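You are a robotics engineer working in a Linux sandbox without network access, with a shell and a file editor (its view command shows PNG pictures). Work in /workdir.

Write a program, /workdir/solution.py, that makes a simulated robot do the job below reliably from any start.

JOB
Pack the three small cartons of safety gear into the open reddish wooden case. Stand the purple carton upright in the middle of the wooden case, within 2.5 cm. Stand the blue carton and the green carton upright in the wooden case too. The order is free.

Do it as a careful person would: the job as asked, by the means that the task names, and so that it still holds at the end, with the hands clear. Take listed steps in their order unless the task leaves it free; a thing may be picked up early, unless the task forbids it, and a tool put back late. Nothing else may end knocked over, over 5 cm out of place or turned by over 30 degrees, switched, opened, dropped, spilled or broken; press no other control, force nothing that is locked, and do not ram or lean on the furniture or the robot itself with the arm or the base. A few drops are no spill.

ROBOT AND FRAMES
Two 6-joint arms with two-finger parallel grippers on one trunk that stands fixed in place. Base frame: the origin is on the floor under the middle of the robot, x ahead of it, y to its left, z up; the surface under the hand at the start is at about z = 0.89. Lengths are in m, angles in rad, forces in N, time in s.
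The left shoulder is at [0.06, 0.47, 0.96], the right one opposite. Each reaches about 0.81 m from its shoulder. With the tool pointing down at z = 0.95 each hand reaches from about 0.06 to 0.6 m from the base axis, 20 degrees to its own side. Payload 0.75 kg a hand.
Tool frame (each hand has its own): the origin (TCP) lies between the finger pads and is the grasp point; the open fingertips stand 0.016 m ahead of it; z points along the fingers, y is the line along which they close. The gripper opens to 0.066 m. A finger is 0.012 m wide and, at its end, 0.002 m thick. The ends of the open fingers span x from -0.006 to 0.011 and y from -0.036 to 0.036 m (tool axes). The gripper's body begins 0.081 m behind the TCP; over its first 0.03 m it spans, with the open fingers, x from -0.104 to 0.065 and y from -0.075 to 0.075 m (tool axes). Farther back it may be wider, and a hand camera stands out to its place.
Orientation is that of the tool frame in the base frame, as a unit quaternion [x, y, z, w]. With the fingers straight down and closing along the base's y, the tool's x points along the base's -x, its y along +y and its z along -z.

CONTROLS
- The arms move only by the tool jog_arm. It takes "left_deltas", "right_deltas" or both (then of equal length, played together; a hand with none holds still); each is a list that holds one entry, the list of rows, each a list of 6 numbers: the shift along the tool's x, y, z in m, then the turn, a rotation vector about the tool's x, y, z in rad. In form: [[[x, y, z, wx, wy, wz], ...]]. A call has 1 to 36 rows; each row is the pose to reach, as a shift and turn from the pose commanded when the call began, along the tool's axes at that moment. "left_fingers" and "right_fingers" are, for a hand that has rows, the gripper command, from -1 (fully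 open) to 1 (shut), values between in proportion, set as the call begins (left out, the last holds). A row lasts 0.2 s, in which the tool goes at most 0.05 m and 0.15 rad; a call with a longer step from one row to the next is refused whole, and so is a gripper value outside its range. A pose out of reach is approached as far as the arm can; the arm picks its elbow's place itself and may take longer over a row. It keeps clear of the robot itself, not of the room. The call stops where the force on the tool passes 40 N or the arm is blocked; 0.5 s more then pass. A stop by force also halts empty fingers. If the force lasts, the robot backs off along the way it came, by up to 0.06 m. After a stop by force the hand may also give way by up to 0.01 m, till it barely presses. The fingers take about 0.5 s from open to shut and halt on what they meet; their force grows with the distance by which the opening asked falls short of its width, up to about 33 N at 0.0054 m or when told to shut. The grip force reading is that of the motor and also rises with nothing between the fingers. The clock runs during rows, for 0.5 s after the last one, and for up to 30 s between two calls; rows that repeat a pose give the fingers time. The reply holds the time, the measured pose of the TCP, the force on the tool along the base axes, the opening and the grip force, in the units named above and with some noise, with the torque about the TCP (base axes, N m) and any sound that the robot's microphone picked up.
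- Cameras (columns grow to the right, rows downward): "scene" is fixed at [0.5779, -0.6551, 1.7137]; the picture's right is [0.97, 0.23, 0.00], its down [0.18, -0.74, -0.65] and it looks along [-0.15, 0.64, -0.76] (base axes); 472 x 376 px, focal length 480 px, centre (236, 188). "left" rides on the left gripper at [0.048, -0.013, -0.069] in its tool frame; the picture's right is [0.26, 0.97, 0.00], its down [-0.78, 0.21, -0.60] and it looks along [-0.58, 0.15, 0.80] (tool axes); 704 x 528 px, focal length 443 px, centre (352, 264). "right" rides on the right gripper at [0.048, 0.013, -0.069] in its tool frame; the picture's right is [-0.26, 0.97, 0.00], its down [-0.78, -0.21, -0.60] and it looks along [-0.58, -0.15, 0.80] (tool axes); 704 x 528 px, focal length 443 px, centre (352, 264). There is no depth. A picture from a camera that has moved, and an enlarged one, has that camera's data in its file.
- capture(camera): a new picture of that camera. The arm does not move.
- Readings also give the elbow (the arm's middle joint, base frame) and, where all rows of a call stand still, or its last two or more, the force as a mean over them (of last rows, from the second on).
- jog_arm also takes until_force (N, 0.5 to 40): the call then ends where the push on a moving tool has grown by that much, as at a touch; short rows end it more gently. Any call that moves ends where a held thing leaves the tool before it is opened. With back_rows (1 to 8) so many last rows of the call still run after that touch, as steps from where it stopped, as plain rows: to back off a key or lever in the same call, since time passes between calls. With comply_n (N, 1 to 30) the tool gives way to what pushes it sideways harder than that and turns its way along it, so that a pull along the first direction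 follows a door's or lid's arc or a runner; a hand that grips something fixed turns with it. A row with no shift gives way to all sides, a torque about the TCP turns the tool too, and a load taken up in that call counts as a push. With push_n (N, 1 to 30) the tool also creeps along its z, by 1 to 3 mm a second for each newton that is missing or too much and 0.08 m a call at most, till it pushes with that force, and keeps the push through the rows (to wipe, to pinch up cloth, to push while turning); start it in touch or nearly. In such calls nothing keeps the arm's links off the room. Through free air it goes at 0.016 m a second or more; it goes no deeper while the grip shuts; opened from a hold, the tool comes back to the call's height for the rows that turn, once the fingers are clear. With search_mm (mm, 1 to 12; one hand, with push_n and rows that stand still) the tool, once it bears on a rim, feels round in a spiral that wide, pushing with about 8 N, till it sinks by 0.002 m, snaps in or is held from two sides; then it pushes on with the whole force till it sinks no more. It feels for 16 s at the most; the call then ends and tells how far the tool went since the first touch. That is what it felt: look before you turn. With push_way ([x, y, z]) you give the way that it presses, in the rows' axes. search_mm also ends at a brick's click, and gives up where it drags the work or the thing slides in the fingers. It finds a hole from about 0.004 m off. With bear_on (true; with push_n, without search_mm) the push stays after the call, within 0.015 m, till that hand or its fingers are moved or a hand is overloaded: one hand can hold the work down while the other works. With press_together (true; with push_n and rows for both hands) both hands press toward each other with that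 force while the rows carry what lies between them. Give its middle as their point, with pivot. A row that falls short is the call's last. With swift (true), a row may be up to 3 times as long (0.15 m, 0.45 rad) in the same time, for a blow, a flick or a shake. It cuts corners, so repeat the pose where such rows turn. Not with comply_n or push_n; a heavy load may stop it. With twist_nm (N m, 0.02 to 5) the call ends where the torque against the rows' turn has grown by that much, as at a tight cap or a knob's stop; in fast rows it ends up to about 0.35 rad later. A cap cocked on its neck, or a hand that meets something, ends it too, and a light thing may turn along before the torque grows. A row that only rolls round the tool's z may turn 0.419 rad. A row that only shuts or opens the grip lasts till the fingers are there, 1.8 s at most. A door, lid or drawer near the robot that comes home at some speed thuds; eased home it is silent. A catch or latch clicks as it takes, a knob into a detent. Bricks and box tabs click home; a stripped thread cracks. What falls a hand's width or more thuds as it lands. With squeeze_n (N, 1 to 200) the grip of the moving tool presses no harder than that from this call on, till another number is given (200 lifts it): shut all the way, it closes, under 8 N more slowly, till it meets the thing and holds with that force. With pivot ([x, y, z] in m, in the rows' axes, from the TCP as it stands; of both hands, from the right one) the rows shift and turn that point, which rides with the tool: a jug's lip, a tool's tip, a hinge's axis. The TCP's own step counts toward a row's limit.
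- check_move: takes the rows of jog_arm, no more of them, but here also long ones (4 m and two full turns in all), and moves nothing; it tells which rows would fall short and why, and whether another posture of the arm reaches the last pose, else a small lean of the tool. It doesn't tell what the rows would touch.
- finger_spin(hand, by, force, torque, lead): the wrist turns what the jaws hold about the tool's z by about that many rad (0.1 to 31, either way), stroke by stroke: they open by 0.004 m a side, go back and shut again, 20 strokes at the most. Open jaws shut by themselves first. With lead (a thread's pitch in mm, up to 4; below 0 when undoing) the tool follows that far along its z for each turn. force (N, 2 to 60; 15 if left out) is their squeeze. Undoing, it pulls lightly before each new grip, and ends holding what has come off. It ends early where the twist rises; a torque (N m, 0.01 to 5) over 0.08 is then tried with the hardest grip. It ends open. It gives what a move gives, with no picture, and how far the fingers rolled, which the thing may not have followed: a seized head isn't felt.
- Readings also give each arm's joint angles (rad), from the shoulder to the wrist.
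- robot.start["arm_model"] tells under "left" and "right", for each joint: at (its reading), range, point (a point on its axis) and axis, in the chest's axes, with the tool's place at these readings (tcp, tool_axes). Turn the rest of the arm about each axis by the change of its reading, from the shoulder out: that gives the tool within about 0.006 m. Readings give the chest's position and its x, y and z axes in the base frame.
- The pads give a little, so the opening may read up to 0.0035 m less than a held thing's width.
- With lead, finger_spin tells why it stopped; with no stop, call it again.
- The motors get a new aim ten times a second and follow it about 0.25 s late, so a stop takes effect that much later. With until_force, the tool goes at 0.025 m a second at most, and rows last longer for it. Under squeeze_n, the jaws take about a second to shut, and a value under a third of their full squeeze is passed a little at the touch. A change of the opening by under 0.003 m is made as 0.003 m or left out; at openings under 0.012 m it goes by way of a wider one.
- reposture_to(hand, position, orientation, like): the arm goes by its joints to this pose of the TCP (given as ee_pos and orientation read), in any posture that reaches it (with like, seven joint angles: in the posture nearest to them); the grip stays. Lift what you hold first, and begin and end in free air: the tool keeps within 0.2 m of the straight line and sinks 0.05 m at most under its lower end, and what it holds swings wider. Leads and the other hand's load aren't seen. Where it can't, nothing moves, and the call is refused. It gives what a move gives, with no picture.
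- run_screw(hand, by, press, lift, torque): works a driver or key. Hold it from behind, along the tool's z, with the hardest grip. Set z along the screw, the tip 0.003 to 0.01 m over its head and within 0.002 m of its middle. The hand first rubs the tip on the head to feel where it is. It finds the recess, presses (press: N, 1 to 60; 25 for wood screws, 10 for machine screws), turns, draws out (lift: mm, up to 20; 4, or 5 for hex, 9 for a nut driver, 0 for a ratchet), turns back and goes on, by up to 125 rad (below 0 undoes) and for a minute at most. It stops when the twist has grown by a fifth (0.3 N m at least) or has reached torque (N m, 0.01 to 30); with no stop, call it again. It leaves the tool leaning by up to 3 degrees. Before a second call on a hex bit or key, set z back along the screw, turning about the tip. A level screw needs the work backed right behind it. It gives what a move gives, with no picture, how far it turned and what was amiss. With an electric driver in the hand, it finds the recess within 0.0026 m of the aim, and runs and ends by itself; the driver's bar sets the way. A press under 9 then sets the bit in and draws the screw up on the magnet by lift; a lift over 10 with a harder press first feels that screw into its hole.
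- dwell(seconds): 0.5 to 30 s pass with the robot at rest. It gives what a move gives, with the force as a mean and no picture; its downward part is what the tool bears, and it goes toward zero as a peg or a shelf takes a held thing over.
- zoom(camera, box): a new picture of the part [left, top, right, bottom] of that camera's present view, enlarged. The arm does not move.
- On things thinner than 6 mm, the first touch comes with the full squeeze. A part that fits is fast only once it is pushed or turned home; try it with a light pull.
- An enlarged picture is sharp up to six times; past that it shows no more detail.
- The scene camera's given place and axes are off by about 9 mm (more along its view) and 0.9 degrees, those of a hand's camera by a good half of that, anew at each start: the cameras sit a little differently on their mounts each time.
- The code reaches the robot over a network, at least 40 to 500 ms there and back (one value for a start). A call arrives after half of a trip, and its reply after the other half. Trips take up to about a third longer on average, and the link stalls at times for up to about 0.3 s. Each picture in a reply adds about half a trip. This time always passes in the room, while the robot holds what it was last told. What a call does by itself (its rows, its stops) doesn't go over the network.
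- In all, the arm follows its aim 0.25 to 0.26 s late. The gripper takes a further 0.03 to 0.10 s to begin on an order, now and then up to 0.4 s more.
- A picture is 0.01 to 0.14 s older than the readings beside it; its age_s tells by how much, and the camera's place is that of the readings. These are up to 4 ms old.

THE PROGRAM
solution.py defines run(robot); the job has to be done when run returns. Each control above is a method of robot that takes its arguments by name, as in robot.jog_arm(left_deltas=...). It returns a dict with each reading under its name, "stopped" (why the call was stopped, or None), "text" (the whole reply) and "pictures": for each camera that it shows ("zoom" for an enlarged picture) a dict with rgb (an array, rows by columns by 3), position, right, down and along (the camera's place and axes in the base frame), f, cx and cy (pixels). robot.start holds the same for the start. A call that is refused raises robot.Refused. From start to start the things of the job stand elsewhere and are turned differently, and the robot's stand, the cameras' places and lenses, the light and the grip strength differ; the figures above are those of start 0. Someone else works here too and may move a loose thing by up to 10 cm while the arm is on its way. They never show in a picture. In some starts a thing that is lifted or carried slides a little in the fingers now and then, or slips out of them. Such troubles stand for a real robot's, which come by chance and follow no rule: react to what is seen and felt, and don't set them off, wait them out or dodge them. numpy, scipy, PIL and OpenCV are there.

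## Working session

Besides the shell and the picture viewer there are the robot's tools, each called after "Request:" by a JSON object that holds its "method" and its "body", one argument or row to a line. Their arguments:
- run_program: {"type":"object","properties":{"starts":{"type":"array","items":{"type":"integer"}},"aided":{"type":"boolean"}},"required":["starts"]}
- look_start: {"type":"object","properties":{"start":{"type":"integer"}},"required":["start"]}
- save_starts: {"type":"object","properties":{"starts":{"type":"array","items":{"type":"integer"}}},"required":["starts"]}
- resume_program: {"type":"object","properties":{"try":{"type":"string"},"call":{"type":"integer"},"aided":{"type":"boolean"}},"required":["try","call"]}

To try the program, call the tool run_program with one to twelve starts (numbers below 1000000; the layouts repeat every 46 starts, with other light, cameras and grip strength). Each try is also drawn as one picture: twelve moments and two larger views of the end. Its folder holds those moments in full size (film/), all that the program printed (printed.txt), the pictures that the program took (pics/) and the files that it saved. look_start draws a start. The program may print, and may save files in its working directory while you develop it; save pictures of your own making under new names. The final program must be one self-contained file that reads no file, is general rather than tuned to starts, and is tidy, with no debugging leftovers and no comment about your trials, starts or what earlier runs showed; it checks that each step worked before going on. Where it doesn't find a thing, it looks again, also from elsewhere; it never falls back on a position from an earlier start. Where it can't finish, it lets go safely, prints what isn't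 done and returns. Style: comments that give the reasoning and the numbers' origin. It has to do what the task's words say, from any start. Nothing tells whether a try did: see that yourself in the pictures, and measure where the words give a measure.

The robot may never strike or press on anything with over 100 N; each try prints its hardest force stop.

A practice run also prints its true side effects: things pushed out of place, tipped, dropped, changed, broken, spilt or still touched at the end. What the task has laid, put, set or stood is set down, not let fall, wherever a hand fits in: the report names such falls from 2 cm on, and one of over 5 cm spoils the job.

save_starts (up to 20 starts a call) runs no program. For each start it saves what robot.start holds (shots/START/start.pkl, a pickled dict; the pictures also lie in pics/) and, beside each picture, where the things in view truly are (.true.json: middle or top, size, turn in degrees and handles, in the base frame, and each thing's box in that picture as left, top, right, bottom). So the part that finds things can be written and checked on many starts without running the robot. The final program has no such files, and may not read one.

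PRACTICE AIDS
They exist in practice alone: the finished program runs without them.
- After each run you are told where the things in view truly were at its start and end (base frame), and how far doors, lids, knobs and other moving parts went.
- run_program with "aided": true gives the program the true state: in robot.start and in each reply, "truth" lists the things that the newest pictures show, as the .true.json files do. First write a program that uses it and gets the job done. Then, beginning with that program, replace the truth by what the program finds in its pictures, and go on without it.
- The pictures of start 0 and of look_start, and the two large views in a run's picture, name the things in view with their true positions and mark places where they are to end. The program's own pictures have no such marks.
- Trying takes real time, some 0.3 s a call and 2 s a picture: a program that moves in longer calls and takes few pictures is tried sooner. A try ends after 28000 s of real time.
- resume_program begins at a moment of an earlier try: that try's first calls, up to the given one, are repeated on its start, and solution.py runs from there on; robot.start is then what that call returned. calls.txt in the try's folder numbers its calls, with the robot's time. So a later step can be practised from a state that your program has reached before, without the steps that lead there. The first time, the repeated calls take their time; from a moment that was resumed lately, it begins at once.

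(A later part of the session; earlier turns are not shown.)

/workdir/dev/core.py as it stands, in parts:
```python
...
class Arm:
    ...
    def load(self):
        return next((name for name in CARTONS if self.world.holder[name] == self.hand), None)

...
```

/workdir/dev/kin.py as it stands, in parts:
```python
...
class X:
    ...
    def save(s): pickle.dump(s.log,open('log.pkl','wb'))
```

```bash
cd /workdir; head -190 runs/007_start0/printed.txt | cut -c1-210
```

```text
#0 look scene: C(-13,9,-0;0) P(-18,9,0;5) B(-19,7,0;-0) G(-20,14,0;0)  cal  0.7s
#0 look left: C(-2,-6,-0;-0) p(-6,-6,0;5) b(-6,-9,0;-0) G(-6,-6,0;0)  cal l 0.2s
#0 look right: C(-1,0,-1;-0) P(-3,-1,0;2) B(-3,-2,-0;1) g(-4,-1,0;0)  cal lr 0.2s
#1   l t4 n60 to [ 280  380 1150] miss [-1.   3.8  0.1] 0.8deg F[ 9 -2  6] open 66.0 q4 84
#2   l t5 fingers 66 -> 66.0 force 0.1
#3   r t8 n60 to [ 280 -380 1150] miss [ 0.4 -0.2  1.9] 0.6deg F[9 2 7] open 66.0 q4 83
#4   r t9 fingers 66 -> 66.0 force 0.1
#5 look left: C<672,-97,925> P(-2,-1,0;2) b(-3,-2,-0;0) G(-3,-2,0;0)  cal lr 0.2s
#6 look right: C<675,-92,925> P(2,2,0;1) B(1,2,-0;0) G(-0,1,0;1)  cal lr 0.2s
#7 look scene: c<675,-92,925> P(2,2,0;1) B(1,2,-0;0) G(-1,6,0;1)  cal lr 0.4s
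PLAN purple right lean 60 d30 b-0 to (0,-0) cost 0.0/0.3 0.7s
#8   r t13 n60 to [ 471 -297 1060] miss [-1.2 -2.3 -4.1] 1.2deg F[-16  -4  -7] open 66.0 q4 88
#9   r t14 fingers 66 -> 66.0 force 0.1
#10 look right: C(2,4,-1;0) P(1,2,1;1) B(0,1,-0;0) G(-1,5,0;1)  cal lr 0.2s
#11 look scene: c(2,4,-1;0) P(1,2,1;1) B(0,1,-0;0) g(-1,5,0;1)  cal lr 0.4s
#12   r t17 n60 to [ 469 -215 1035] miss [-0.6  3.3 -0.2] 1.0deg F[2 1 6] open 66.0 q4 72
#13 look right: C(2,4,-1;0) P(1,3,1;1) b(0,3,-0;0) g(-1,6,0;1)  cal lr 0.4s
#14 look scene: c(2,4,-1;0) P(1,3,1;1) B(0,3,-0;0) G(-1,6,-0;1)  cal lr 0.2s
#15   r t19 fingers 66 -> 66.0 force 0.0
#16   r t20 n1 to [ 469 -214 1033] miss [ 0.8  0.4 -2.7] 0.3deg F[16  4 -2] open 66.0 q4 71
#17   r t22 n16 to [ 469 -214  961] miss [ 0.1 -0.2  2.6] 0.6deg F[ 3 -1  6] open 66.0 q4 66
#18 look right: c(2,4,-1;0) P(0,3,1;1) b(0,3,0;0) G(-1,6,0;1)  cal lr 0.2s
#19   r t25 fingers 0 -> 38.9 force 9.4
#20   r t28 n26 to [ 469 -214 1085] miss [-0.3  0.  -6.5] 1.2deg F[ 4  1 -9] open 38.9 q4 76
#21 look right: c(2,4,-1;0) P*[-0,30,l61](0,5,-0;1) b(0,3,0;0) g(-1,6,0;1)  cal lr 0.3s
#22   r t31 n60 to [ 674  -92 1085] miss [-0.2  0.1  5. ] 0.4deg F[-27 -15  -9] open 38.9 q4 43
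#23 look right: c(2,4,-1;0) P*[0,30,l57](2,4,7;0) b(0,3,0;0) g(-1,6,0;1)  cal lr 0.1s
#24 look scene: c(2,4,-1;0) p*[0,30,l57](1,4,7;0) B(0,3,0;0) g(-1,6,0;1)  cal lr 0.2s
#25 look left: C(2,4,-1;0) P*[2,23,l57](1,3,0;0) B(0,2,-0;0) G(-1,5,0;1)  cal lr 0.2s
#26   r t33 n60 to [ 664  -97 1092] miss [ 3.   1.1 -6.5] 0.2deg F[12  5 -2] open 38.9 q4 49
#27 look right: c(2,3,-1;0) P*[1,20,l57](1,3,-3;4) b(0,2,-0;0) g(-1,4,0;1)  cal lr 0.1s
#28 look scene: c(2,3,-1;0) p*[1,20,l57](1,3,-3;4) B(-0,2,-0;0) G(-1,4,0;1)  cal lr 0.2s
#29 look left: C(2,3,-1;0) P*[2,23,l56](1,2,0;4) b(-0,1,-0;0) G(-1,4,0;1)  cal lr 0.2s
#30   r t35 n60 to [ 665  -98 1092] miss [-0.2  0.2 -6.7] 0.8deg F[ 5  2 -6] open 38.9 q4 48
#31 look right: c(2,3,-1;0) P*[1,17,l57](1,3,-7;4) b(-0,1,-0;0) g(-1,4,0;1)  cal lr 0.1s
#32 look scene: c(2,3,-1;0) p*[1,17,l57](1,3,-7;4) B(-0,1,-0;0) G(-1,4,0;1)  cal lr 0.2s
#33 look left: C(2,3,-1;0) P*[1,23,l56](2,3,-1;4) b(-0,1,-0;0) G(-1,3,0;1)  cal lr 0.2s
#34   r t37 n1 to [ 669  -97 1086] miss [-1.9 -1.  10.5] 0.7deg F[-21 -12  -7] open 38.9 q4 48
#35   r t37 n1 to [ 669  -97 1086] miss [-0.3  0.5  4.2] 0.7deg F[1 0 5] open 38.9 q4 47
#36   r t38 n1 to [ 669  -97 1086] miss [-0.5  1.6 -2.1] 0.5deg F[-29 -16 -10] open 38.9 q4 48
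#37   r t41 n19 to [676 -93 997] miss [ 0.7 -4.3 -9.7] 0.9deg F[12  7  4] open 38.9 q4 30
#38 look right: c(2,3,-1;-0) P*[1,22,l57](2,1,-1;4) b(-0,1,-0;0) g(-1,3,0;1)  cal lr 0.1s
#39   r t42 n1 to [677 -93 988] miss [-2.   0.6  2.3] 0.2deg F[-19  -8  -1] open 38.9 q4 30
#40   r t43 n1 to [677 -93 988] miss [0.  0.3 5.8] 0.6deg F[-22 -10  -1] open 38.9 q4 29
#41   r t44 n1 to [677 -93 988] miss [0.7 0.  1.6] 0.4deg F[-19 -10  -1] open 38.9 q4 29
#42   r t44 n2 to [677 -93 985] miss [ 0.1 -0.3 -0.9] 0.2deg F[5 3 6] open 38.9 q4 29
#43   r t46 n4 to [677 -93 972] miss [ 1.7 -0.4  5.3] 0.7deg F[12  5 10] open 38.9 q4 27 TOUCH
#44   r t47 fingers 66 -> 65.9 force 0.1
#45   r t48 n13 to [ 677  -94 1030] miss [  0.3   1.4 -11.9] 1.2deg F[-2 -1 -8] open 65.9 q4 37
#46   r t49 n4 to [ 677  -92 1030] miss [ 0.1 -0.4 -0.6] 0.3deg F[-20 -11  -6] open 65.9 q4 39
#47   r t51 n60 to [ 598 -159 1060] miss [ 1.9  1.9 -0.7] 0.3deg F[ 1  0 -8] open 65.9 q4 81
#48 look right: C(2,3,-1;0) P(1,3,-0;1) b(0,1,-0;0) g(-1,3,0;1)  cal lr 0.1s
#49 look scene: c(2,3,-1;0) P(2,8,0;1) B(0,1,-0;0) g(-1,3,0;1)  cal lr 0.4s
PLAN blue right lean 40 d30 b-0 to (35,-75) cost 0.0/2.4 0.1s
#50   r t54 n60 to [ 349 -254 1060] miss [-3.3 -2.9  4. ] 2.0deg F[12  7  4] open 65.9 q4 78
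#51   r t55 fingers 66 -> 65.9 force 0.0
#52 look right: C(2,4,-1;-0) p(2,9,0;1) B(1,2,0;-0) G(-0,3,0;2)  cal lr 0.1s
#53 look scene: c(2,4,-1;-0) P(2,9,0;1) B(1,2,0;-0) G(-1,3,1;2)  cal lr 0.2s
#54   r t57 n60 to [ 359 -192 1032] miss [-3.4 -3.3  4.5] 1.3deg F[0 1 7] open 65.9 q4 54
#55 look right: C(2,4,-1;-0) p(2,9,0;0) B(1,3,-0;-0) G(-0,3,1;2)  cal lr 0.1s
#56 look scene: c(2,4,-1;-0) P(2,9,0;1) B(1,3,-0;-0) G(-0,3,1;2)  cal lr 0.2s
#57   r t59 fingers 66 -> 65.9 force 0.1
#58   r t59 n1 to [ 360 -191 1036] miss [-1.7  0.1  1.3] 0.7deg F[-11  -4  -6] open 65.9 q4 54
#59   r t60 n1 to [ 360 -191 1036] miss [ 0.6 -0.8  1.4] 0.2deg F[-11  -6  -5] open 65.9 q4 54
#60   r t63 n17 to [ 360 -191  960] miss [0.9 0.1 1.2] 0.4deg F[2 0 7] open 65.9 q4 43
#61 look right: c(2,4,-1;-0) p(2,9,0;1) B(1,3,-0;-0) g(-0,3,1;2)  cal lr 0.1s
#62   r t66 fingers 0 -> 39.1 force 7.7
#63   r t68 n27 to [ 361 -191 1085] miss [-0.8  0.2 -3.6] 0.6deg F[ 1  3 -9] open 39.1 q4 61
#64 look right: C(2,4,-1;-0) p(2,9,0;1) B*[4,-7,l34](1,3,-1;0) g(-0,3,1;2)  cal lr 0.1s
#65   r t69 n10 to [ 360 -191 1126] miss [ 1.3 -0.6 -0.5] 0.4deg F[ 1  0 -8] open 39.1 q4 68
#66   r t72 n60 to [ 558 -114 1122] miss [-0.6  0.3 -0.6] 0.7deg F[-21 -17 -14] open 39.1 q4 80
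#67 look right: c(2,4,-1;-0) p(2,9,0;1) B*[4,-7,l34](3,3,1;0) g(-0,3,1;2)  cal lr 0.1s
#68 look scene: c(2,4,-1;-0) P(2,9,0;1) B*[6,-3,l34](-0,2,4;1) g(-0,3,1;2)  cal lr 0.4s
#69 look left: C(2,4,-1;-0) P(33,-29,-13;-60)LYING B*[4,-7,l34](1,3,0;1) G(-0,3,1;2)  cal lr 0.3s
#70   r t74 n1 to [ 560 -117 1122] miss [0.7 1.  1.8] 0.4deg F[9 5 3] open 39.1 q4 80
#71   r t78 n21 to [ 585 -100 1027] miss [-0.1  0.8 -6. ] 0.3deg F[28 20  6] open 39.1 q4 61
#72 look right: c(2,4,-1;-0) B*[4,-7,l34](3,3,2;1) g(-0,3,1;2)  cal lr 0.1s
#73   r t78 n3 to [ 585 -100 1015] miss [-1.   1.1 -0.8] 0.3deg F[26 20  6] open 39.1 q4 59
#74   r t80 n4 to [ 585 -100 1002] miss [ 0.3 -0.6  6.9] 0.8deg F[24 18  7] open 39.1 q4 56 TOUCH
#75   r t81 fingers 66 -> 66.0 force 0.0
#76   r t82 n6 to [ 585 -101 1033] miss [-0.  -0.9  1. ] 0.3deg F[-15 -10  -9] open 66.0 q4 61
#77   r t84 n60 to [ 534 -146 1060] miss [0.5 0.8 6.6] 0.5deg F[-1  0 -8] open 66.0 q4 90
#78 look right: C(2,4,-1;-0) P(2,5,-0;0) B(2,4,-0;0) g(-0,3,1;2)  cal lr 0.4s
#79 look scene: c(2,4,-1;-0) P(2,8,0;1) b(2,4,-0;0) G(-0,3,1;2)  cal lr 0.6s
PLAN green right lean 50 d10 b-0 to (55,-75) cost 0.0/1.4 0.1s
#80   r t86 n60 to [ 420  -67 1060] miss [ 1.4 -0.1  3.8] 1.0deg F[20 20 10] open 66.0 q4 84
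#81   r t88 fingers 66 -> 66.0 force 0.1
#82 look right: c(2,4,-1;-0) p(2,8,0;1) b(1,4,-0;1) G(-0,3,0;1)  cal lr 0.1s
#83 look scene: c(2,4,-1;-0) P(2,8,0;1) b(1,4,-0;1) G(-0,3,1;1)  cal lr 0.3s
#84   r t90 n60 to [ 445    0 1031] miss [-1.3 -1.5 -0.8] 0.7deg F[15 17  2] open 66.0 q4 36
#85 look right: C(2,4,-1;-0) p(1,8,0;1) b(1,4,-0;0) G(-0,3,0;1)  cal lr 0.1s
#86 look scene: C(1,5,0;0) P(1,7,0;1) b(1,3,-0;0) g(-0,2,0;1)  cal lr 0.6s
#87   r t92 fingers 66 -> 66.0 force 0.0
#88   r t94 n12 to [445  -1 980] miss [ 2.5 -2.1  8.6] 1.0deg F[2 1 7] open 66.0 q4 29
#89 look right: C(1,5,0;0) p(1,7,0;1) b(1,4,-0;1) G(-0,3,0;1)  cal lr 0.1s
#90   r t95 n1 to [445   0 980] miss [-0.9  0.9 -0.3] 0.3deg F[1 0 5] open 66.0 q4 29
#91   r t98 fingers 0 -> 38.9 force 9.3
   STOPPED t: 101.3 | left_ee_pos: [0.2812, 0.3872, 1.1492] | left_orientation: [0.443, 0.844, -0.127, 0.275] | left_ft_force: [0.3, 0.9, -0.2] | left_wrist_torque: [0.01, -0.01, -0.02] | left_opening: 0.066 | 
Trying anew, because the right arm was stopped: stopped in row 7 (right hand): the held thing left the tool; the commanded pose is now the measured one
#93   r t103 fingers 55 -> 55.4 force 0.0
#94   r t106 n60 to [ 280 -380 1150] miss [-1.2  3.8 -5.5] 0.6deg F[8 2 7] open 55.4 q4 83
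#95   r t108 fingers 66 -> 66.0 force 0.0
#96 look left: C<674,-91,925> P(1,7,0;1) B(1,3,-0;0) G(1,1,-0;1)  cal lr 0.3s
#97 look right: C<674,-91,925> P(1,6,0;1) B(1,4,-0;0) G(0,3,0;1)  cal lr 0.1s
#98 look scene: C<674,-91,925> P(1,6,0;1) B(1,4,-0;0) G(-0,3,0;1)  cal lr 0.1s
PLAN green right lean 50 d10 b-0 to (-55,75) cost 0.0/1.7 0.1s
#99   r t112 n60 to [ 427  -33 1060] miss [  8.   -6.1 -12.3] 1.6deg F[-19 -22 -13] open 66.0 q4 95
#100   r t113 fingers 66 -> 66.0 force 0.1
#101 look right: C(1,5,0;0) p(1,6,0;1) b(1,4,-0;0) G(0,3,0;0)  cal lr 0.1s
#102 look scene: C(1,5,0;0) P(1,6,0;1) B(1,4,0;0) g(0,3,0;0)  cal lr 0.3s
#103   r t116 n60 to [ 447   44 1031] miss [ 2.7  4.  -9.7] 1.1deg F[19 21  3] open 66.0 q4 47
#104 look right: c(1,5,0;0) p(1,6,0;1) b(1,4,0;0) G(0,3,0;0)  cal lr 0.1s
#105 look scene: C(1,5,0;0) P(1,6,0;1) B(1,4,0;1) g(0,3,0;0)  cal lr 0.3s
#106   r t117 fingers 66 -> 66.0 force 0.1
#107   r t118 n1 to [ 447   44 1022] miss [ 1.7  3.5 -2.1] 0.3deg F[18 20  2] open 66.0 q4 45
#108   r t119 n1 to [ 447   44 1022] miss [-0.5  0.6 -0.9] 0.1deg F[19 18  1] open 66.0 q4 45
#109   r t121 n10 to [447  44 980] miss [ 0.9 -1.9 10.6] 1.2deg F[2 2 6] open 66.0 q4 39
#110 look right: c(1,5,0;0) p(1,6,0;1) b(1,4,0;1) G(0,3,0;0)  cal lr 0.1s
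#111   r t122 n1 to [447  44 980] miss [ 0.1 -0.5  2. ] 0.2deg F[-15 -15  -1] open 66.0 q4 39
#112   r t125 fingers 0 -> 38.9 force 9.7
   STOPPED t: 127.1 | left_ee_pos: [0.2811, 0.3875, 1.1495] | left_orientation: [0.443, 0.844, -0.127, 0.275] | left_ft_force: [0.8, 0.0, -0.1] | left_wrist_torque: [-0.01, -0.03, -0.01] | left_opening: 0.066 |
Trying anew, because the right arm was stopped: stopped in row 5 (right hand): the held thing left the tool; the commanded pose is now the measured one
#114   r t128 fingers 55 -> 55.1 force 0.0
#115   r t132 n60 to [ 280 -380 1150] miss [-10.1   1.7  -1.5] 1.7deg F[8 2 8] open 55.1 q4 84
#116   r t134 fingers 66 -> 66.0 force 0.0
#117 look left: C<674,-91,925> P(1,6,0;1) B(1,4,0;0) G(1,1,-0;1)  cal lr 0.3s
#118 look right: C<674,-91,925> P(1,6,0;1) B(1,4,0;0) G(0,3,0;1)  cal lr 0.1s
#119 look scene: C<674,-91,925> P(1,6,0;1) B(1,4,0;0) G(0,3,0;1)  cal lr 0.1s
PLAN green right lean 50 d10 b-0 to (-55,75) cost 0.0/1.7 0.1s
#120   r t138 n60 to [ 423  -28 1060] miss [-0.9 -1.   0.2] 1.3deg F[-19 -23 -12] open 66.0 q4 94
#121   r t139 fingers 66 -> 66.0 force 0.1
#122 look right: C(1,5,-0;-0) p(1,6,0;1) b(1,4,0;0) G(0,3,0;0)  cal lr 0.1s
#123 look scene: C(1,5,-0;-0) P(1,6,0;1) B(1,4,0;0) G(0,3,0;0)  cal lr 0.1s
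#124   r t141 n60 to [ 446   50 1031] miss [ -2.6   6.1 -11.7] 1.9deg F[17 20  2] open 66.0 q4 46
#125 look right: c(1,5,0;-0) p(1,6,0;1) b(1,4,0;0) G(0,3,0;0)  cal lr 0.1s
#126 look scene: C(1,5,0;-0) P(1,6,0;1) B(1,4,0;0) G(-10,3,-0;22)  cal lr 0.3s
#127   r t142 n4 to [ 443   56 1032] miss [ 0.6  1.3 -0.5] 0.4deg F[-4 -4 -8] open 66.0 q4 47
#128   r t143 n60 to [ 436   50 1031] miss [ 2.  -1.5  5.1] 0.5deg F[-21 -18  -6] open 66.0 q4 65
#129 look right: c(1,5,-0;-0) p(1,6,0;1) b(1,4,0;1) G(18,95,-29;78)LYING  cal lr 0.3s
#130 look scene: C(1,5,-0;-0) P(1,6,0;1) B(1,4,0;1)  cal lr 0.2s
Trying anew, because a thing is gone from its place
#131   r t148 n60 to [ 280 -380 1150] miss [-6.7  0.8 -5.4] 1.5deg F[8 2 6] open 66.0 q4 84
#132   r t149 fingers 66 -> 66.0 force 0.0
#133 look left: C<674,-91,925> P(1,6,0;1) B(1,4,0;1) G(1,2,-0;1)  cal lr 0.3s
#134 look right: C<674,-91,925> P(1,6,0;1) B(1,5,0;0) G(1,3,0;1)  cal lr 0.1s
#135 look scene: C<674,-91,925> P(1,6,0;1) B(1,5,0;0) G(1,3,0;1)  cal lr 0.1s
PLAN green right lean 50 d10 b-0 to (-55,75) cost 0.0/1.7 0.1s
#136   r t153 n60 to [ 423  -28 1060] miss [-5.4  2.2 -6.1] 1.4deg F[-18 -21 -13] open 66.0 q4 94
#137   r t154 fingers 66 -> 66.0 force 0.0
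#138 look right: C(1,5,-0;-0) p(1,6,0;1) b(1,5,0;0) G(1,3,-0;0)  cal lr 0.1s
#139 look scene: C(1,5,-0;-0) P(1,6,0;1) B(1,5,0;0) G(1,3,-0;0)  cal lr 0.1s
#140   r t156 n60 to [ 446   51 1031] miss [  0.2   6.3 -12. ] 2.1deg F[19 21  2] open 66.0 q4 47
#141 look right: c(1,5,-0;-0) p(1,6,0;1) b(1,5,0;0) G(1,4,-0;0)  cal lr 0.1s
#142 look scene: C(1,5,-0;-0) P(1,6,0;1) B(1,5,0;0) G(-9,3,0;19)  cal lr 0.3s
#143   r t158 n4 to [ 446   57 1032] miss [0.5 2.2 9. ] 1.3deg F[-11 -10  -7] open 66.0 q4 50
#144   r t159 n60 to [ 437   50 1031] miss [ 0.2  1.  -2.3] 0.5deg F[-19 -18  -6] open 66.0 q4 62
#145 look right: c(1,5,-0;-0) p(1,6,0;1) b(1,5,0;0) g(-9,3,0;19)  cal lr 0.3s
#146 look scene: C(1,5,-0;-0) P(1,6,0;1) B(1,5,0;0) g(-9,3,0;19)  cal lr 0.2s
#147 look left: C(1,5,-0;-0) P(1,6,0;1) b(1,5,0;0) G(1,2,-0;1)  cal lr 0.5s
#148   r t161 n60 to [ 447   49 1031] miss [ 0.3  2.4 -8.2] 1.2deg F[19 19  1] open 66.0 q4 46
#149 look right: c(1,5,-0;-0) p(1,6,0;1) b(1,5,0;0) G(1,3,-0;0)  cal lr 0.1s
#150 look scene: C(1,5,-0;-0) P(1,6,0;1) B(1,5,0;1) g(1,3,-0;0)  cal lr 0.3s
#151   r t163 fingers 66 -> 66.0 force 0.0
#152   r t164 n1 to [ 447   50 1023] miss [ 1.9 -1.2 -2.8] 0.4deg F[19 19  2] open 66.0 q4 43
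#153   r t165 n1 to [ 447   50 1023] miss [-1.6  0.7 -0.4] 0.3deg F[ 0  0 -9] open 66.0 q4 44
#154   r t166 n10 to [447  50 980] miss [ 0.7  0.4 10.2] 1.2deg F[4 3 6] open 66.0 q4 37
#155 look right: c(1,5,-0;-0) p(1,6,0;1) b(1,5,0;0) G(1,3,-0;0)  cal lr 0.1s
#156   r t167 n1 to [447  50 980] miss [-1.3 -0.2 -0.6] 0.2deg F[ 0 -1  3] open 66.0 q4 37
#157   r t170 fingers 0 -> 39.1 force 9.4
   STOPPED t: 172.4 | left_ee_pos: [0.281, 0.3875, 1.1496] | left_orientation: [0.443, 0.844, -0.127, 0.275] | left_ft_force: [-0.2, -0.2, 0.4] | left_wrist_torque: [0.0, 0.01, -0.05] | left_opening: 0.066 | le
Trying anew, because the right arm was stopped: stopped in row 5 (right hand): the held thing left the tool; the commanded pose is now the measured one
#159   r t174 fingers 55 -> 54.8 force 0.1
#160   r t178 n60 to [ 280 -380 1150] miss [-7.7 -2.1 -1.9] 1.9deg F[8 1 7] open 54.8 q4 85
#161   r t179 fingers 66 -> 65.8 force 0.0
#162 look left: C<674,-91,925> P(1,6,0;1) B(1,5,0;0) G(1,3,-0;0)  cal lr 0.3s
#163 look right: C<674,-91,925> P(1,6,0;1) B(1,5,0;0) G(0,4,0;0)  cal lr 0.1s
#164 look scene: C<674,-91,925> P(1,6,0;1) B(1,5,0;0) G(1,4,0;0)  cal lr 0.1s
PLAN green right lean 50 d10 b-0 to (-55,75) cost 0.0/1.7 0.0s
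#165   r t183 n60 to [ 418  -25 1060] miss [-4.   1.2  0. ] 1.6deg F[-18 -22 -13] open 65.8 q4 92
#166   r t184 fingers 66 -> 65.8 force 0.1
#167 look right: C(1,5,-0;-0) p(1,6,0;1) b(1,5,0;0) G(1,4,0;-0)  cal lr 0.1s
#168 look scene: C(1,5,-0;-0) P(1,6,0;1) B(1,5,0;0) G(1,4,0;-0)  cal lr 0.1s
#169   r t186 n60 to [ 445   61 1031] miss [ 3.5  3.4 -3. ] 0.8deg F[2 4 6] open 65.8 q4 48
#170 look right: c(1,5,-0;-0) p(1,6,0;1) b(1,5,0;0) G(1,4,-0;-0)  cal lr 0.1s
#171 look scene: C(1,5,-0;-0) P(1,6,0;1) B(1,5,0;0) G(1,4,-0;-0)  cal lr 0.1s
#172   r t188 fingers 66 -> 65.8 force 0.2
#173   r t188 n1 to [ 445   61 1025] miss [ 3.1  4.7 -7.3] 0.6deg F[19 21  1] open 65.8 q4 46
#174   r t189 n1 to [ 445   61 1025] miss [ 1.4 -0.1 -7. ] 0.9deg F[15 17 -1] open 65.8 q4 46
#175   r t190 n1 to [ 445   61 1025] miss [-0.3 -0.2  0.3] 0.3deg F[13 14 -2] open 65.8 q4 47
#176   r t192 n11 to [445  61 980] miss [ 2.1  0.3 14. ] 1.1deg F[4 2 6] open 65.8 q4 40
```

View /workdir/runs/007_start0/film.png

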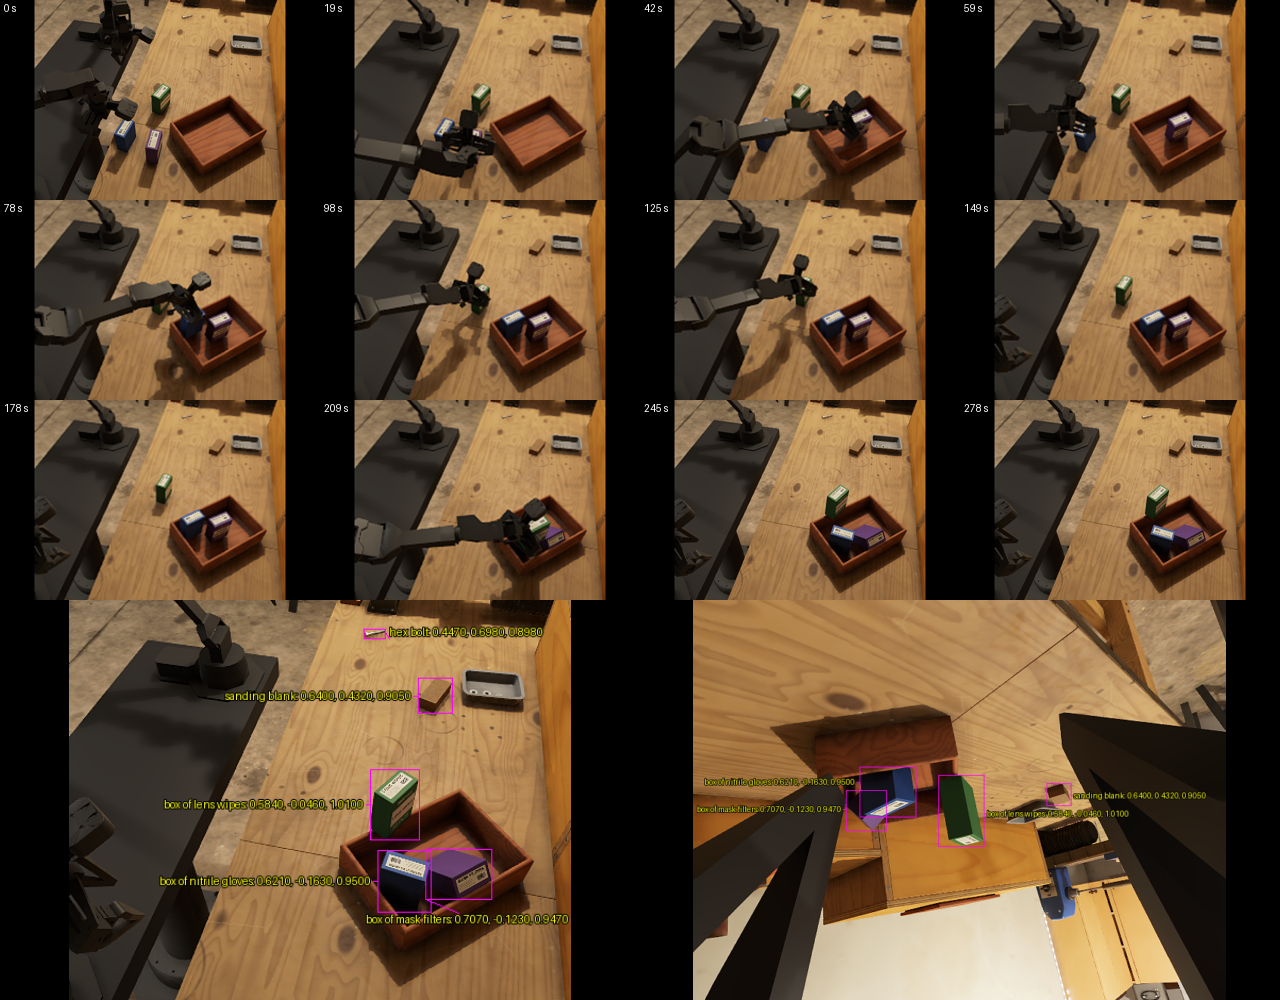

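```bash
cd /workdir; sed -n '191,236p' runs/007_start0/printed.txt | cut -c1-210; python - <<'E'
import pickle,numpy as np
from PIL import Image
L=pickle.load(open('runs/007_start0/log.pkl','rb'))
for k in (19,20,22,62,63,91,92,113,158):
    n,a,r=L[k];print(k,n,{x:(len(y[0]) if 'deltas' in x else y) for x,y in a.items()},r['t'],r['right_ee_pos'],r['right_opening'],r['right_grip_force'],r['stopped'])
print(L[92][2]['text'])
for k,(n,a,r) in enumerate(L):
    if 'truth' in r and n!='jog_arm' and k in (18,21,23,25,27,61,64,67,89,96):
        print(k,[(x['name'][-7:],x.get('centre'),x.get('yaw'),{u:v for u,v in x.items() if u not in('name','centre','yaw','box','size')}) for x in r['truth'] if 'box of' in x['name']])
ims=[list(L[k][2]['pictures'].values())[0]['rgb'] for k in (18,21,23,61,64,89)]
Image.fromarray(np.vstack([np.hstack(ims[:3]),np.hstack(ims[3:])])).save('dev/a.png')
E
```

```text
#177 look right: c(1,5,-0;-0) p(1,6,0;1) b(1,5,0;0) G(1,4,-0;-0)  cal lr 0.1s
#178   r t193 n1 to [445  61 980] miss [-0.8  0.1  0.3] 0.3deg F[2 2 5] open 65.8 q4 40
#179   r t196 fingers 0 -> 38.9 force 9.8
#180   r t198 n27 to [ 443   61 1102] miss [-2.  -1.9 -4.2] 0.4deg F[-18 -19 -10] open 38.9 q4 59
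#181 look right: c(1,5,-0;-0) p(1,6,0;1) b(1,5,0;0) G*[-1,13,l50](-0,6,-1;0)  cal lr 0.1s
#182   r t202 n60 to [ 657 -184 1102] miss [ -3.   -2.4 -13.2] 2.3deg F[-7 -2 -4] open 38.9 q4 55
#183 look right: c(1,5,-0;-0) p(-31,34,3;-3) b(-38,67,0;43) G*[-0,14,l48](2,5,2;0)  cal lr 0.1s
#184 look scene: C(1,5,-0;-0) p(-31,34,3;-3) b(-38,67,0;43) G*[-1,11,l48](2,5,0;0)  cal lr 0.5s
#185   r t204 n1 to [ 656 -183 1089] miss [ 0.3 -2.6 -1.8] 0.3deg F[-23 -11  -6] open 39.0 q4 55
#186   r t204 n1 to [ 656 -183 1089] miss [ 0.2 -1.2 -1.2] 0.3deg F[-24 -11  -7] open 38.9 q4 56
#187   r t207 n17 to [ 656 -183 1009] miss [ 1.9  4.5 28.9] 3.3deg F[ 7  0 20] open 39.3 q4 41
#188 look right: c(1,5,-0;-0) b(-39,65,1;43) g*[-1,11,l48](5,8,-49;0)  cal lr 0.1s
#189   r t208 n1 to [ 656 -183 1037] miss [ 0.7  2.5 -2. ] 0.6deg F[-12  -6   5] open 39.2 q4 45
#190   r t209 n1 to [ 656 -183 1037] miss [-2.   1.8 -3. ] 0.8deg F[-4 -1  1] open 39.0 q4 46
#191   r t210 n1 to [ 656 -183 1037] miss [-2.   1.8 -3. ] 0.9deg F[14  6 10] open 38.9 q4 46
#192   r t210 n1 to [ 656 -183 1037] miss [-1.2  2.  -2.9] 0.6deg F[10  5  8] open 38.9 q4 46
#193   r t212 n10 to [ 656 -183  997] miss [ 3.2  2.4 20.8] 2.8deg F[ 6  4 21] open 39.6 q4 38
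   STOPPED t: 214.7 | left_ee_pos: [0.281, 0.3875, 1.1496] | left_orientation: [0.443, 0.844, -0.127, 0.275] | left_ft_force: [-0.1, 1.0, -0.5] | left_wrist_torque: [-0.01, -0.04, 0.01] | left_opening: 0.066 | 
Trying anew, because the right arm was stopped: stopped in row 11 (right hand): the force on the tool passed its limit at 40 N (the readings are from after the stop); the commanded pose is now the measured one
#195   r t217 n19 to [ 659 -180 1105] miss [-2.5 -6.2  6. ] 1.1deg F[-26  -9 -12] open 38.9 q4 55
#196   r t219 n60 to [ 575  -47 1104] miss [-0.3 -1.2  7.4] 1.7deg F[-26 -18 -13] open 38.9 q4 64
#197   r t220 n1 to [ 571  -49 1111] miss [ 1.1 -0.1 -5.4] 1.2deg F[22 15  7] open 38.9 q4 65
#198   r t220 n1 to [ 571  -49 1111] miss [-0.1 -0.5 -3.8] 0.7deg F[ 6  4 -5] open 38.9 q4 65
#199   r t221 n1 to [ 571  -49 1111] miss [2.6 0.7 0.8] 0.9deg F[31 20 10] open 38.9 q4 64
#200   r t222 n1 to [ 571  -49 1111] miss [-1.1 -0.3 -1.6] 0.7deg F[ -3  -2 -10] open 38.9 q4 65
#201   r t226 n24 to [584 -41 999] miss [4.5 3.5 2.9] 0.3deg F[24 16  3] open 38.9 q4 46
#202 look right: c(1,5,-0;-0) b(-39,62,0;50) g*[-1,11,l48](1,6,-72;0)  cal lr 0.1s
#203   r t227 n1 to [ 584  -41 1002] miss [3.1 3.7 2.5] 0.7deg F[28 18  2] open 38.9 q4 46
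#204   r t227 n1 to [ 584  -41 1002] miss [2.5 2.1 8.7] 1.3deg F[25 16  2] open 38.9 q4 45
#205   r t228 n1 to [ 584  -41 1002] miss [ 1.  -0.3  3.2] 0.7deg F[27 17  1] open 38.9 q4 45
#206   r t229 n1 to [ 584  -41 1002] miss [-1.3  0.2  2.6] 0.4deg F[-16 -10  -6] open 38.9 q4 45
#207   r t230 n4 to [584 -41 987] miss [ 0.1  0.4 10.2] 0.9deg F[3 2 5] open 38.9 q4 43
#208   r t232 n6 to [584 -41 974] miss [1.8 1.2 5.1] 0.6deg F[0 0 8] open 38.9 q4 41 TOUCH
#209   r t233 fingers 50 -> 49.9 force 0.1
#210   r t235 n13 to [ 586  -40 1032] miss [  0.2   0.1 -17.5] 1.3deg F[-11  -8  -8] open 49.9 q4 50
#211   r t236 n5 to [ 586  -39 1032] miss [-1.3 -1.6  1.7] 0.5deg F[-15  -9  -7] open 49.9 q4 54
#212   r t237 n60 to [ 538 -122 1060] miss [-2.8 -0.7  5.5] 0.8deg F[-4 -2 -8] open 49.9 q4 83
#213 look right: c(1,5,-0;-0) g(3,8,-70;-0)  cal lr 0.8s
#214 look scene: C(1,5,-0;-0) B(2,6,0;1)  cal lr 0.4s
#215 look left: C(1,5,-0;-0) b(2,6,0;1)  cal lr 0.6s
Trying anew, because the green one is not to be seen where it was
#216   r t242 n60 to [ 280 -380 1150] miss [ -9.5  -1.2 -10. ] 3.3deg F[9 2 7] open 49.9 q4 85
#217   r t243 fingers 66 -> 65.9 force 0.1
#218 look left: C<674,-91,925> P(-4,35,3;89) b(2,6,0;1)  cal lr 0.6s
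#219 look right: C<674,-91,925> B(3,5,0;0)  cal lr 0.5s
#220 look scene: c<674,-91,925> B(2,5,0;0)  cal lr 0.5s
19 jog_arm {'right_deltas': 3, 'squeeze_n': 10, 'right_fingers': 1.0} 25.4 [0.4611, -0.2121, 0.9509] 0.0389 9.4 None
20 jog_arm {'right_deltas': 7} 27.5 [0.4651, -0.2127, 1.0676] 0.0389 9.0 None
22 jog_arm {'right_deltas': 14} 31.4 [0.6728, -0.0875, 1.0837] 0.0389 9.6 None
62 jog_arm {'right_deltas': 3, 'squeeze_n': 10, 'right_fingers': 1.0} 66.1 [0.3563, -0.1922, 0.9534] 0.0391 7.7 None
63 jog_arm {'right_deltas': 7} 68.0 [0.3591, -0.1924, 1.0749] 0.0391 7.8 None
91 jog_arm {'right_deltas': 3, 'squeeze_n': 10, 'right_fingers': 1.0} 97.8 [0.438, 0.0035, 0.9719] 0.0389 9.3 None
92 jog_arm {'right_deltas': 7} 101.3 [0.4407, 0.0047, 1.0912] 0.0118 0.1 stopped in row 7 (right hand): the held thing left the tool; the commanded pose is now the measured one
113 jog_arm {'right_deltas': 7} 127.1 [0.445, 0.0454, 1.0394] 0.0184 0.2 stopped in row 5 (right hand): the held thing left the tool; the commanded pose is now the measured one
158 jog_arm {'right_deltas': 7} 172.4 [0.4423, 0.0503, 1.048] 0.0218 0.0 stopped in row 5 (right hand): the held thing left the tool; the commanded pose is now the measured one
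t: 101.3
left_ee_pos: [0.2812, 0.3872, 1.1492]
left_orientation: [0.443, 0.844, -0.127, 0.275]
left_ft_force: [0.3, 0.9, -0.2]
left_wrist_torque: [0.01, -0.01, -0.02]
left_opening: 0.066
left_grip_force: 0.1
left_joint angles: [-0.059, -0.663, 0.0, 1.965, 0.501, 1.477, -0.983]
left_elbow: [-0.0778, 0.462, 1.233]
right_ee_pos: [0.4407, 0.0047, 1.0912]
right_orientation: [-0.539, 0.738, 0.216, 0.343]
right_ft_force: [-8.5, -8.7, -6.2]
right_wrist_torque: [0.18, -0.27, -0.16]
right_opening: 0.0118
right_grip_force: 0.1
right_joint angles: [0.801, 0.391, 0.0, 1.145, 0.386, 0.85, -0.602]
right_elbow: [0.178, -0.3481, 1.2151]
right joints allow a turn about the tool's z of: [3.665, -2.443]
chest position: [0.0, -0.0001, 0.96]
chest axes: [[1.0, 0.0, 0.0], [0.0, 1.0, 0.0], [0.0, 0.0, 1.0]]
stopped in row 7 (right hand): the held thing left the tool; the commanded pose is now the measured one
18 [('filters', [0.468, -0.217, 0.94], 90.0, {'tilt': 0, 'foot_top_z': [0.89, 0.99]}), (' gloves', [0.359, -0.194, 0.94], -100.0, {'tilt': 0, 'foot_top_z': [0.89, 0.99]}), ('s wipes', [0.445, -0.003, 0.94], 68.0, {'tilt': 0, 'foot_top_z': [0.89, 0.99]})]
21 [('filters', [0.468, -0.218, 1.059], 90.0, {'tilt': 1, 'foot_top_z': [1.009, 1.11]}), (' gloves', [0.359, -0.194, 0.94], -100.0, {'tilt': 0, 'foot_top_z': [0.89, 0.99]}), ('s wipes', [0.445, -0.003, 0.94], 68.0, {'tilt': 0, 'foot_top_z': [0.89, 0.99]})]
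23 [('filters', [0.673, -0.095, 1.063], 43.0, {'tilt': 4, 'foot_top_z': [1.011, 1.116]}), (' gloves', [0.359, -0.194, 0.94], -100.0, {'tilt': 0, 'foot_top_z': [0.89, 0.99]}), ('s wipes', [0.445, -0.003, 0.94], 68.0, {'tilt': 0, 'foot_top_z': [0.89, 0.99]})]
25 [('filters', [0.674, -0.095, 1.063], 43.0, {'tilt': 4, 'foot_top_z': [1.011, 1.116]}), (' gloves', [0.359, -0.194, 0.94], -100.0, {'tilt': 0, 'foot_top_z': [0.89, 0.99]}), ('s wipes', [0.445, -0.003, 0.94], 68.0, {'tilt': 0, 'foot_top_z': [0.89, 0.99]})]
27 [('filters', [0.664, -0.1, 1.059], 42.0, {'tilt': 1, 'foot_top_z': [1.009, 1.11]}), (' gloves', [0.359, -0.194, 0.94], -100.0, {'tilt': 0, 'foot_top_z': [0.89, 0.99]}), ('s wipes', [0.445, -0.003, 0.94], 68.0, {'tilt': 0, 'foot_top_z': [0.89, 0.99]})]
61 [('filters', [0.675, -0.095, 0.95], 39.0, {'tilt': 0, 'foot_top_z': [0.9, 1.0]}), (' gloves', [0.359, -0.194, 0.94], -100.0, {'tilt': 0, 'foot_top_z': [0.89, 0.99]}), ('s wipes', [0.445, -0.003, 0.94], 68.0, {'tilt': 0, 'foot_top_z': [0.89, 0.99]})]
64 [('filters', [0.675, -0.095, 0.95], 39.0, {'tilt': 0, 'foot_top_z': [0.9, 1.0]}), (' gloves', [0.359, -0.192, 1.026], -99.0, {'tilt': 6, 'foot_top_z': [0.972, 1.079]}), ('s wipes', [0.445, -0.003, 0.94], 68.0, {'tilt': 0, 'foot_top_z': [0.89, 0.99]})]
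67 [('filters', [0.675, -0.095, 0.95], 39.0, {'tilt': 0, 'foot_top_z': [0.9, 1.0]}), (' gloves', [0.551, -0.119, 1.064], -137.0, {'tilt': 2, 'foot_top_z': [1.013, 1.115]}), ('s wipes', [0.445, -0.003, 0.94], 68.0, {'tilt': 0, 'foot_top_z': [0.89, 0.99]})]
89 [('filters', [0.675, -0.095, 0.95], 39.0, {'tilt': 0, 'foot_top_z': [0.9, 1.0]}), (' gloves', [0.581, -0.106, 0.95], -138.0, {'tilt': 0, 'foot_top_z': [0.9, 1.0]}), ('s wipes', [0.445, -0.003, 0.94], 68.0, {'tilt': 0, 'foot_top_z': [0.89, 0.99]})]
96 [('filters', [0.675, -0.095, 0.95], 39.0, {'tilt': 0, 'foot_top_z': [0.9, 1.0]}), (' gloves', [0.581, -0.106, 0.95], -138.0, {'tilt': 0, 'foot_top_z': [0.9, 1.0]}), ('s wipes', [0.447, 0.041, 0.94], 78.0, {'tilt': 0, 'foot_top_z': [0.89, 0.99]})]
```

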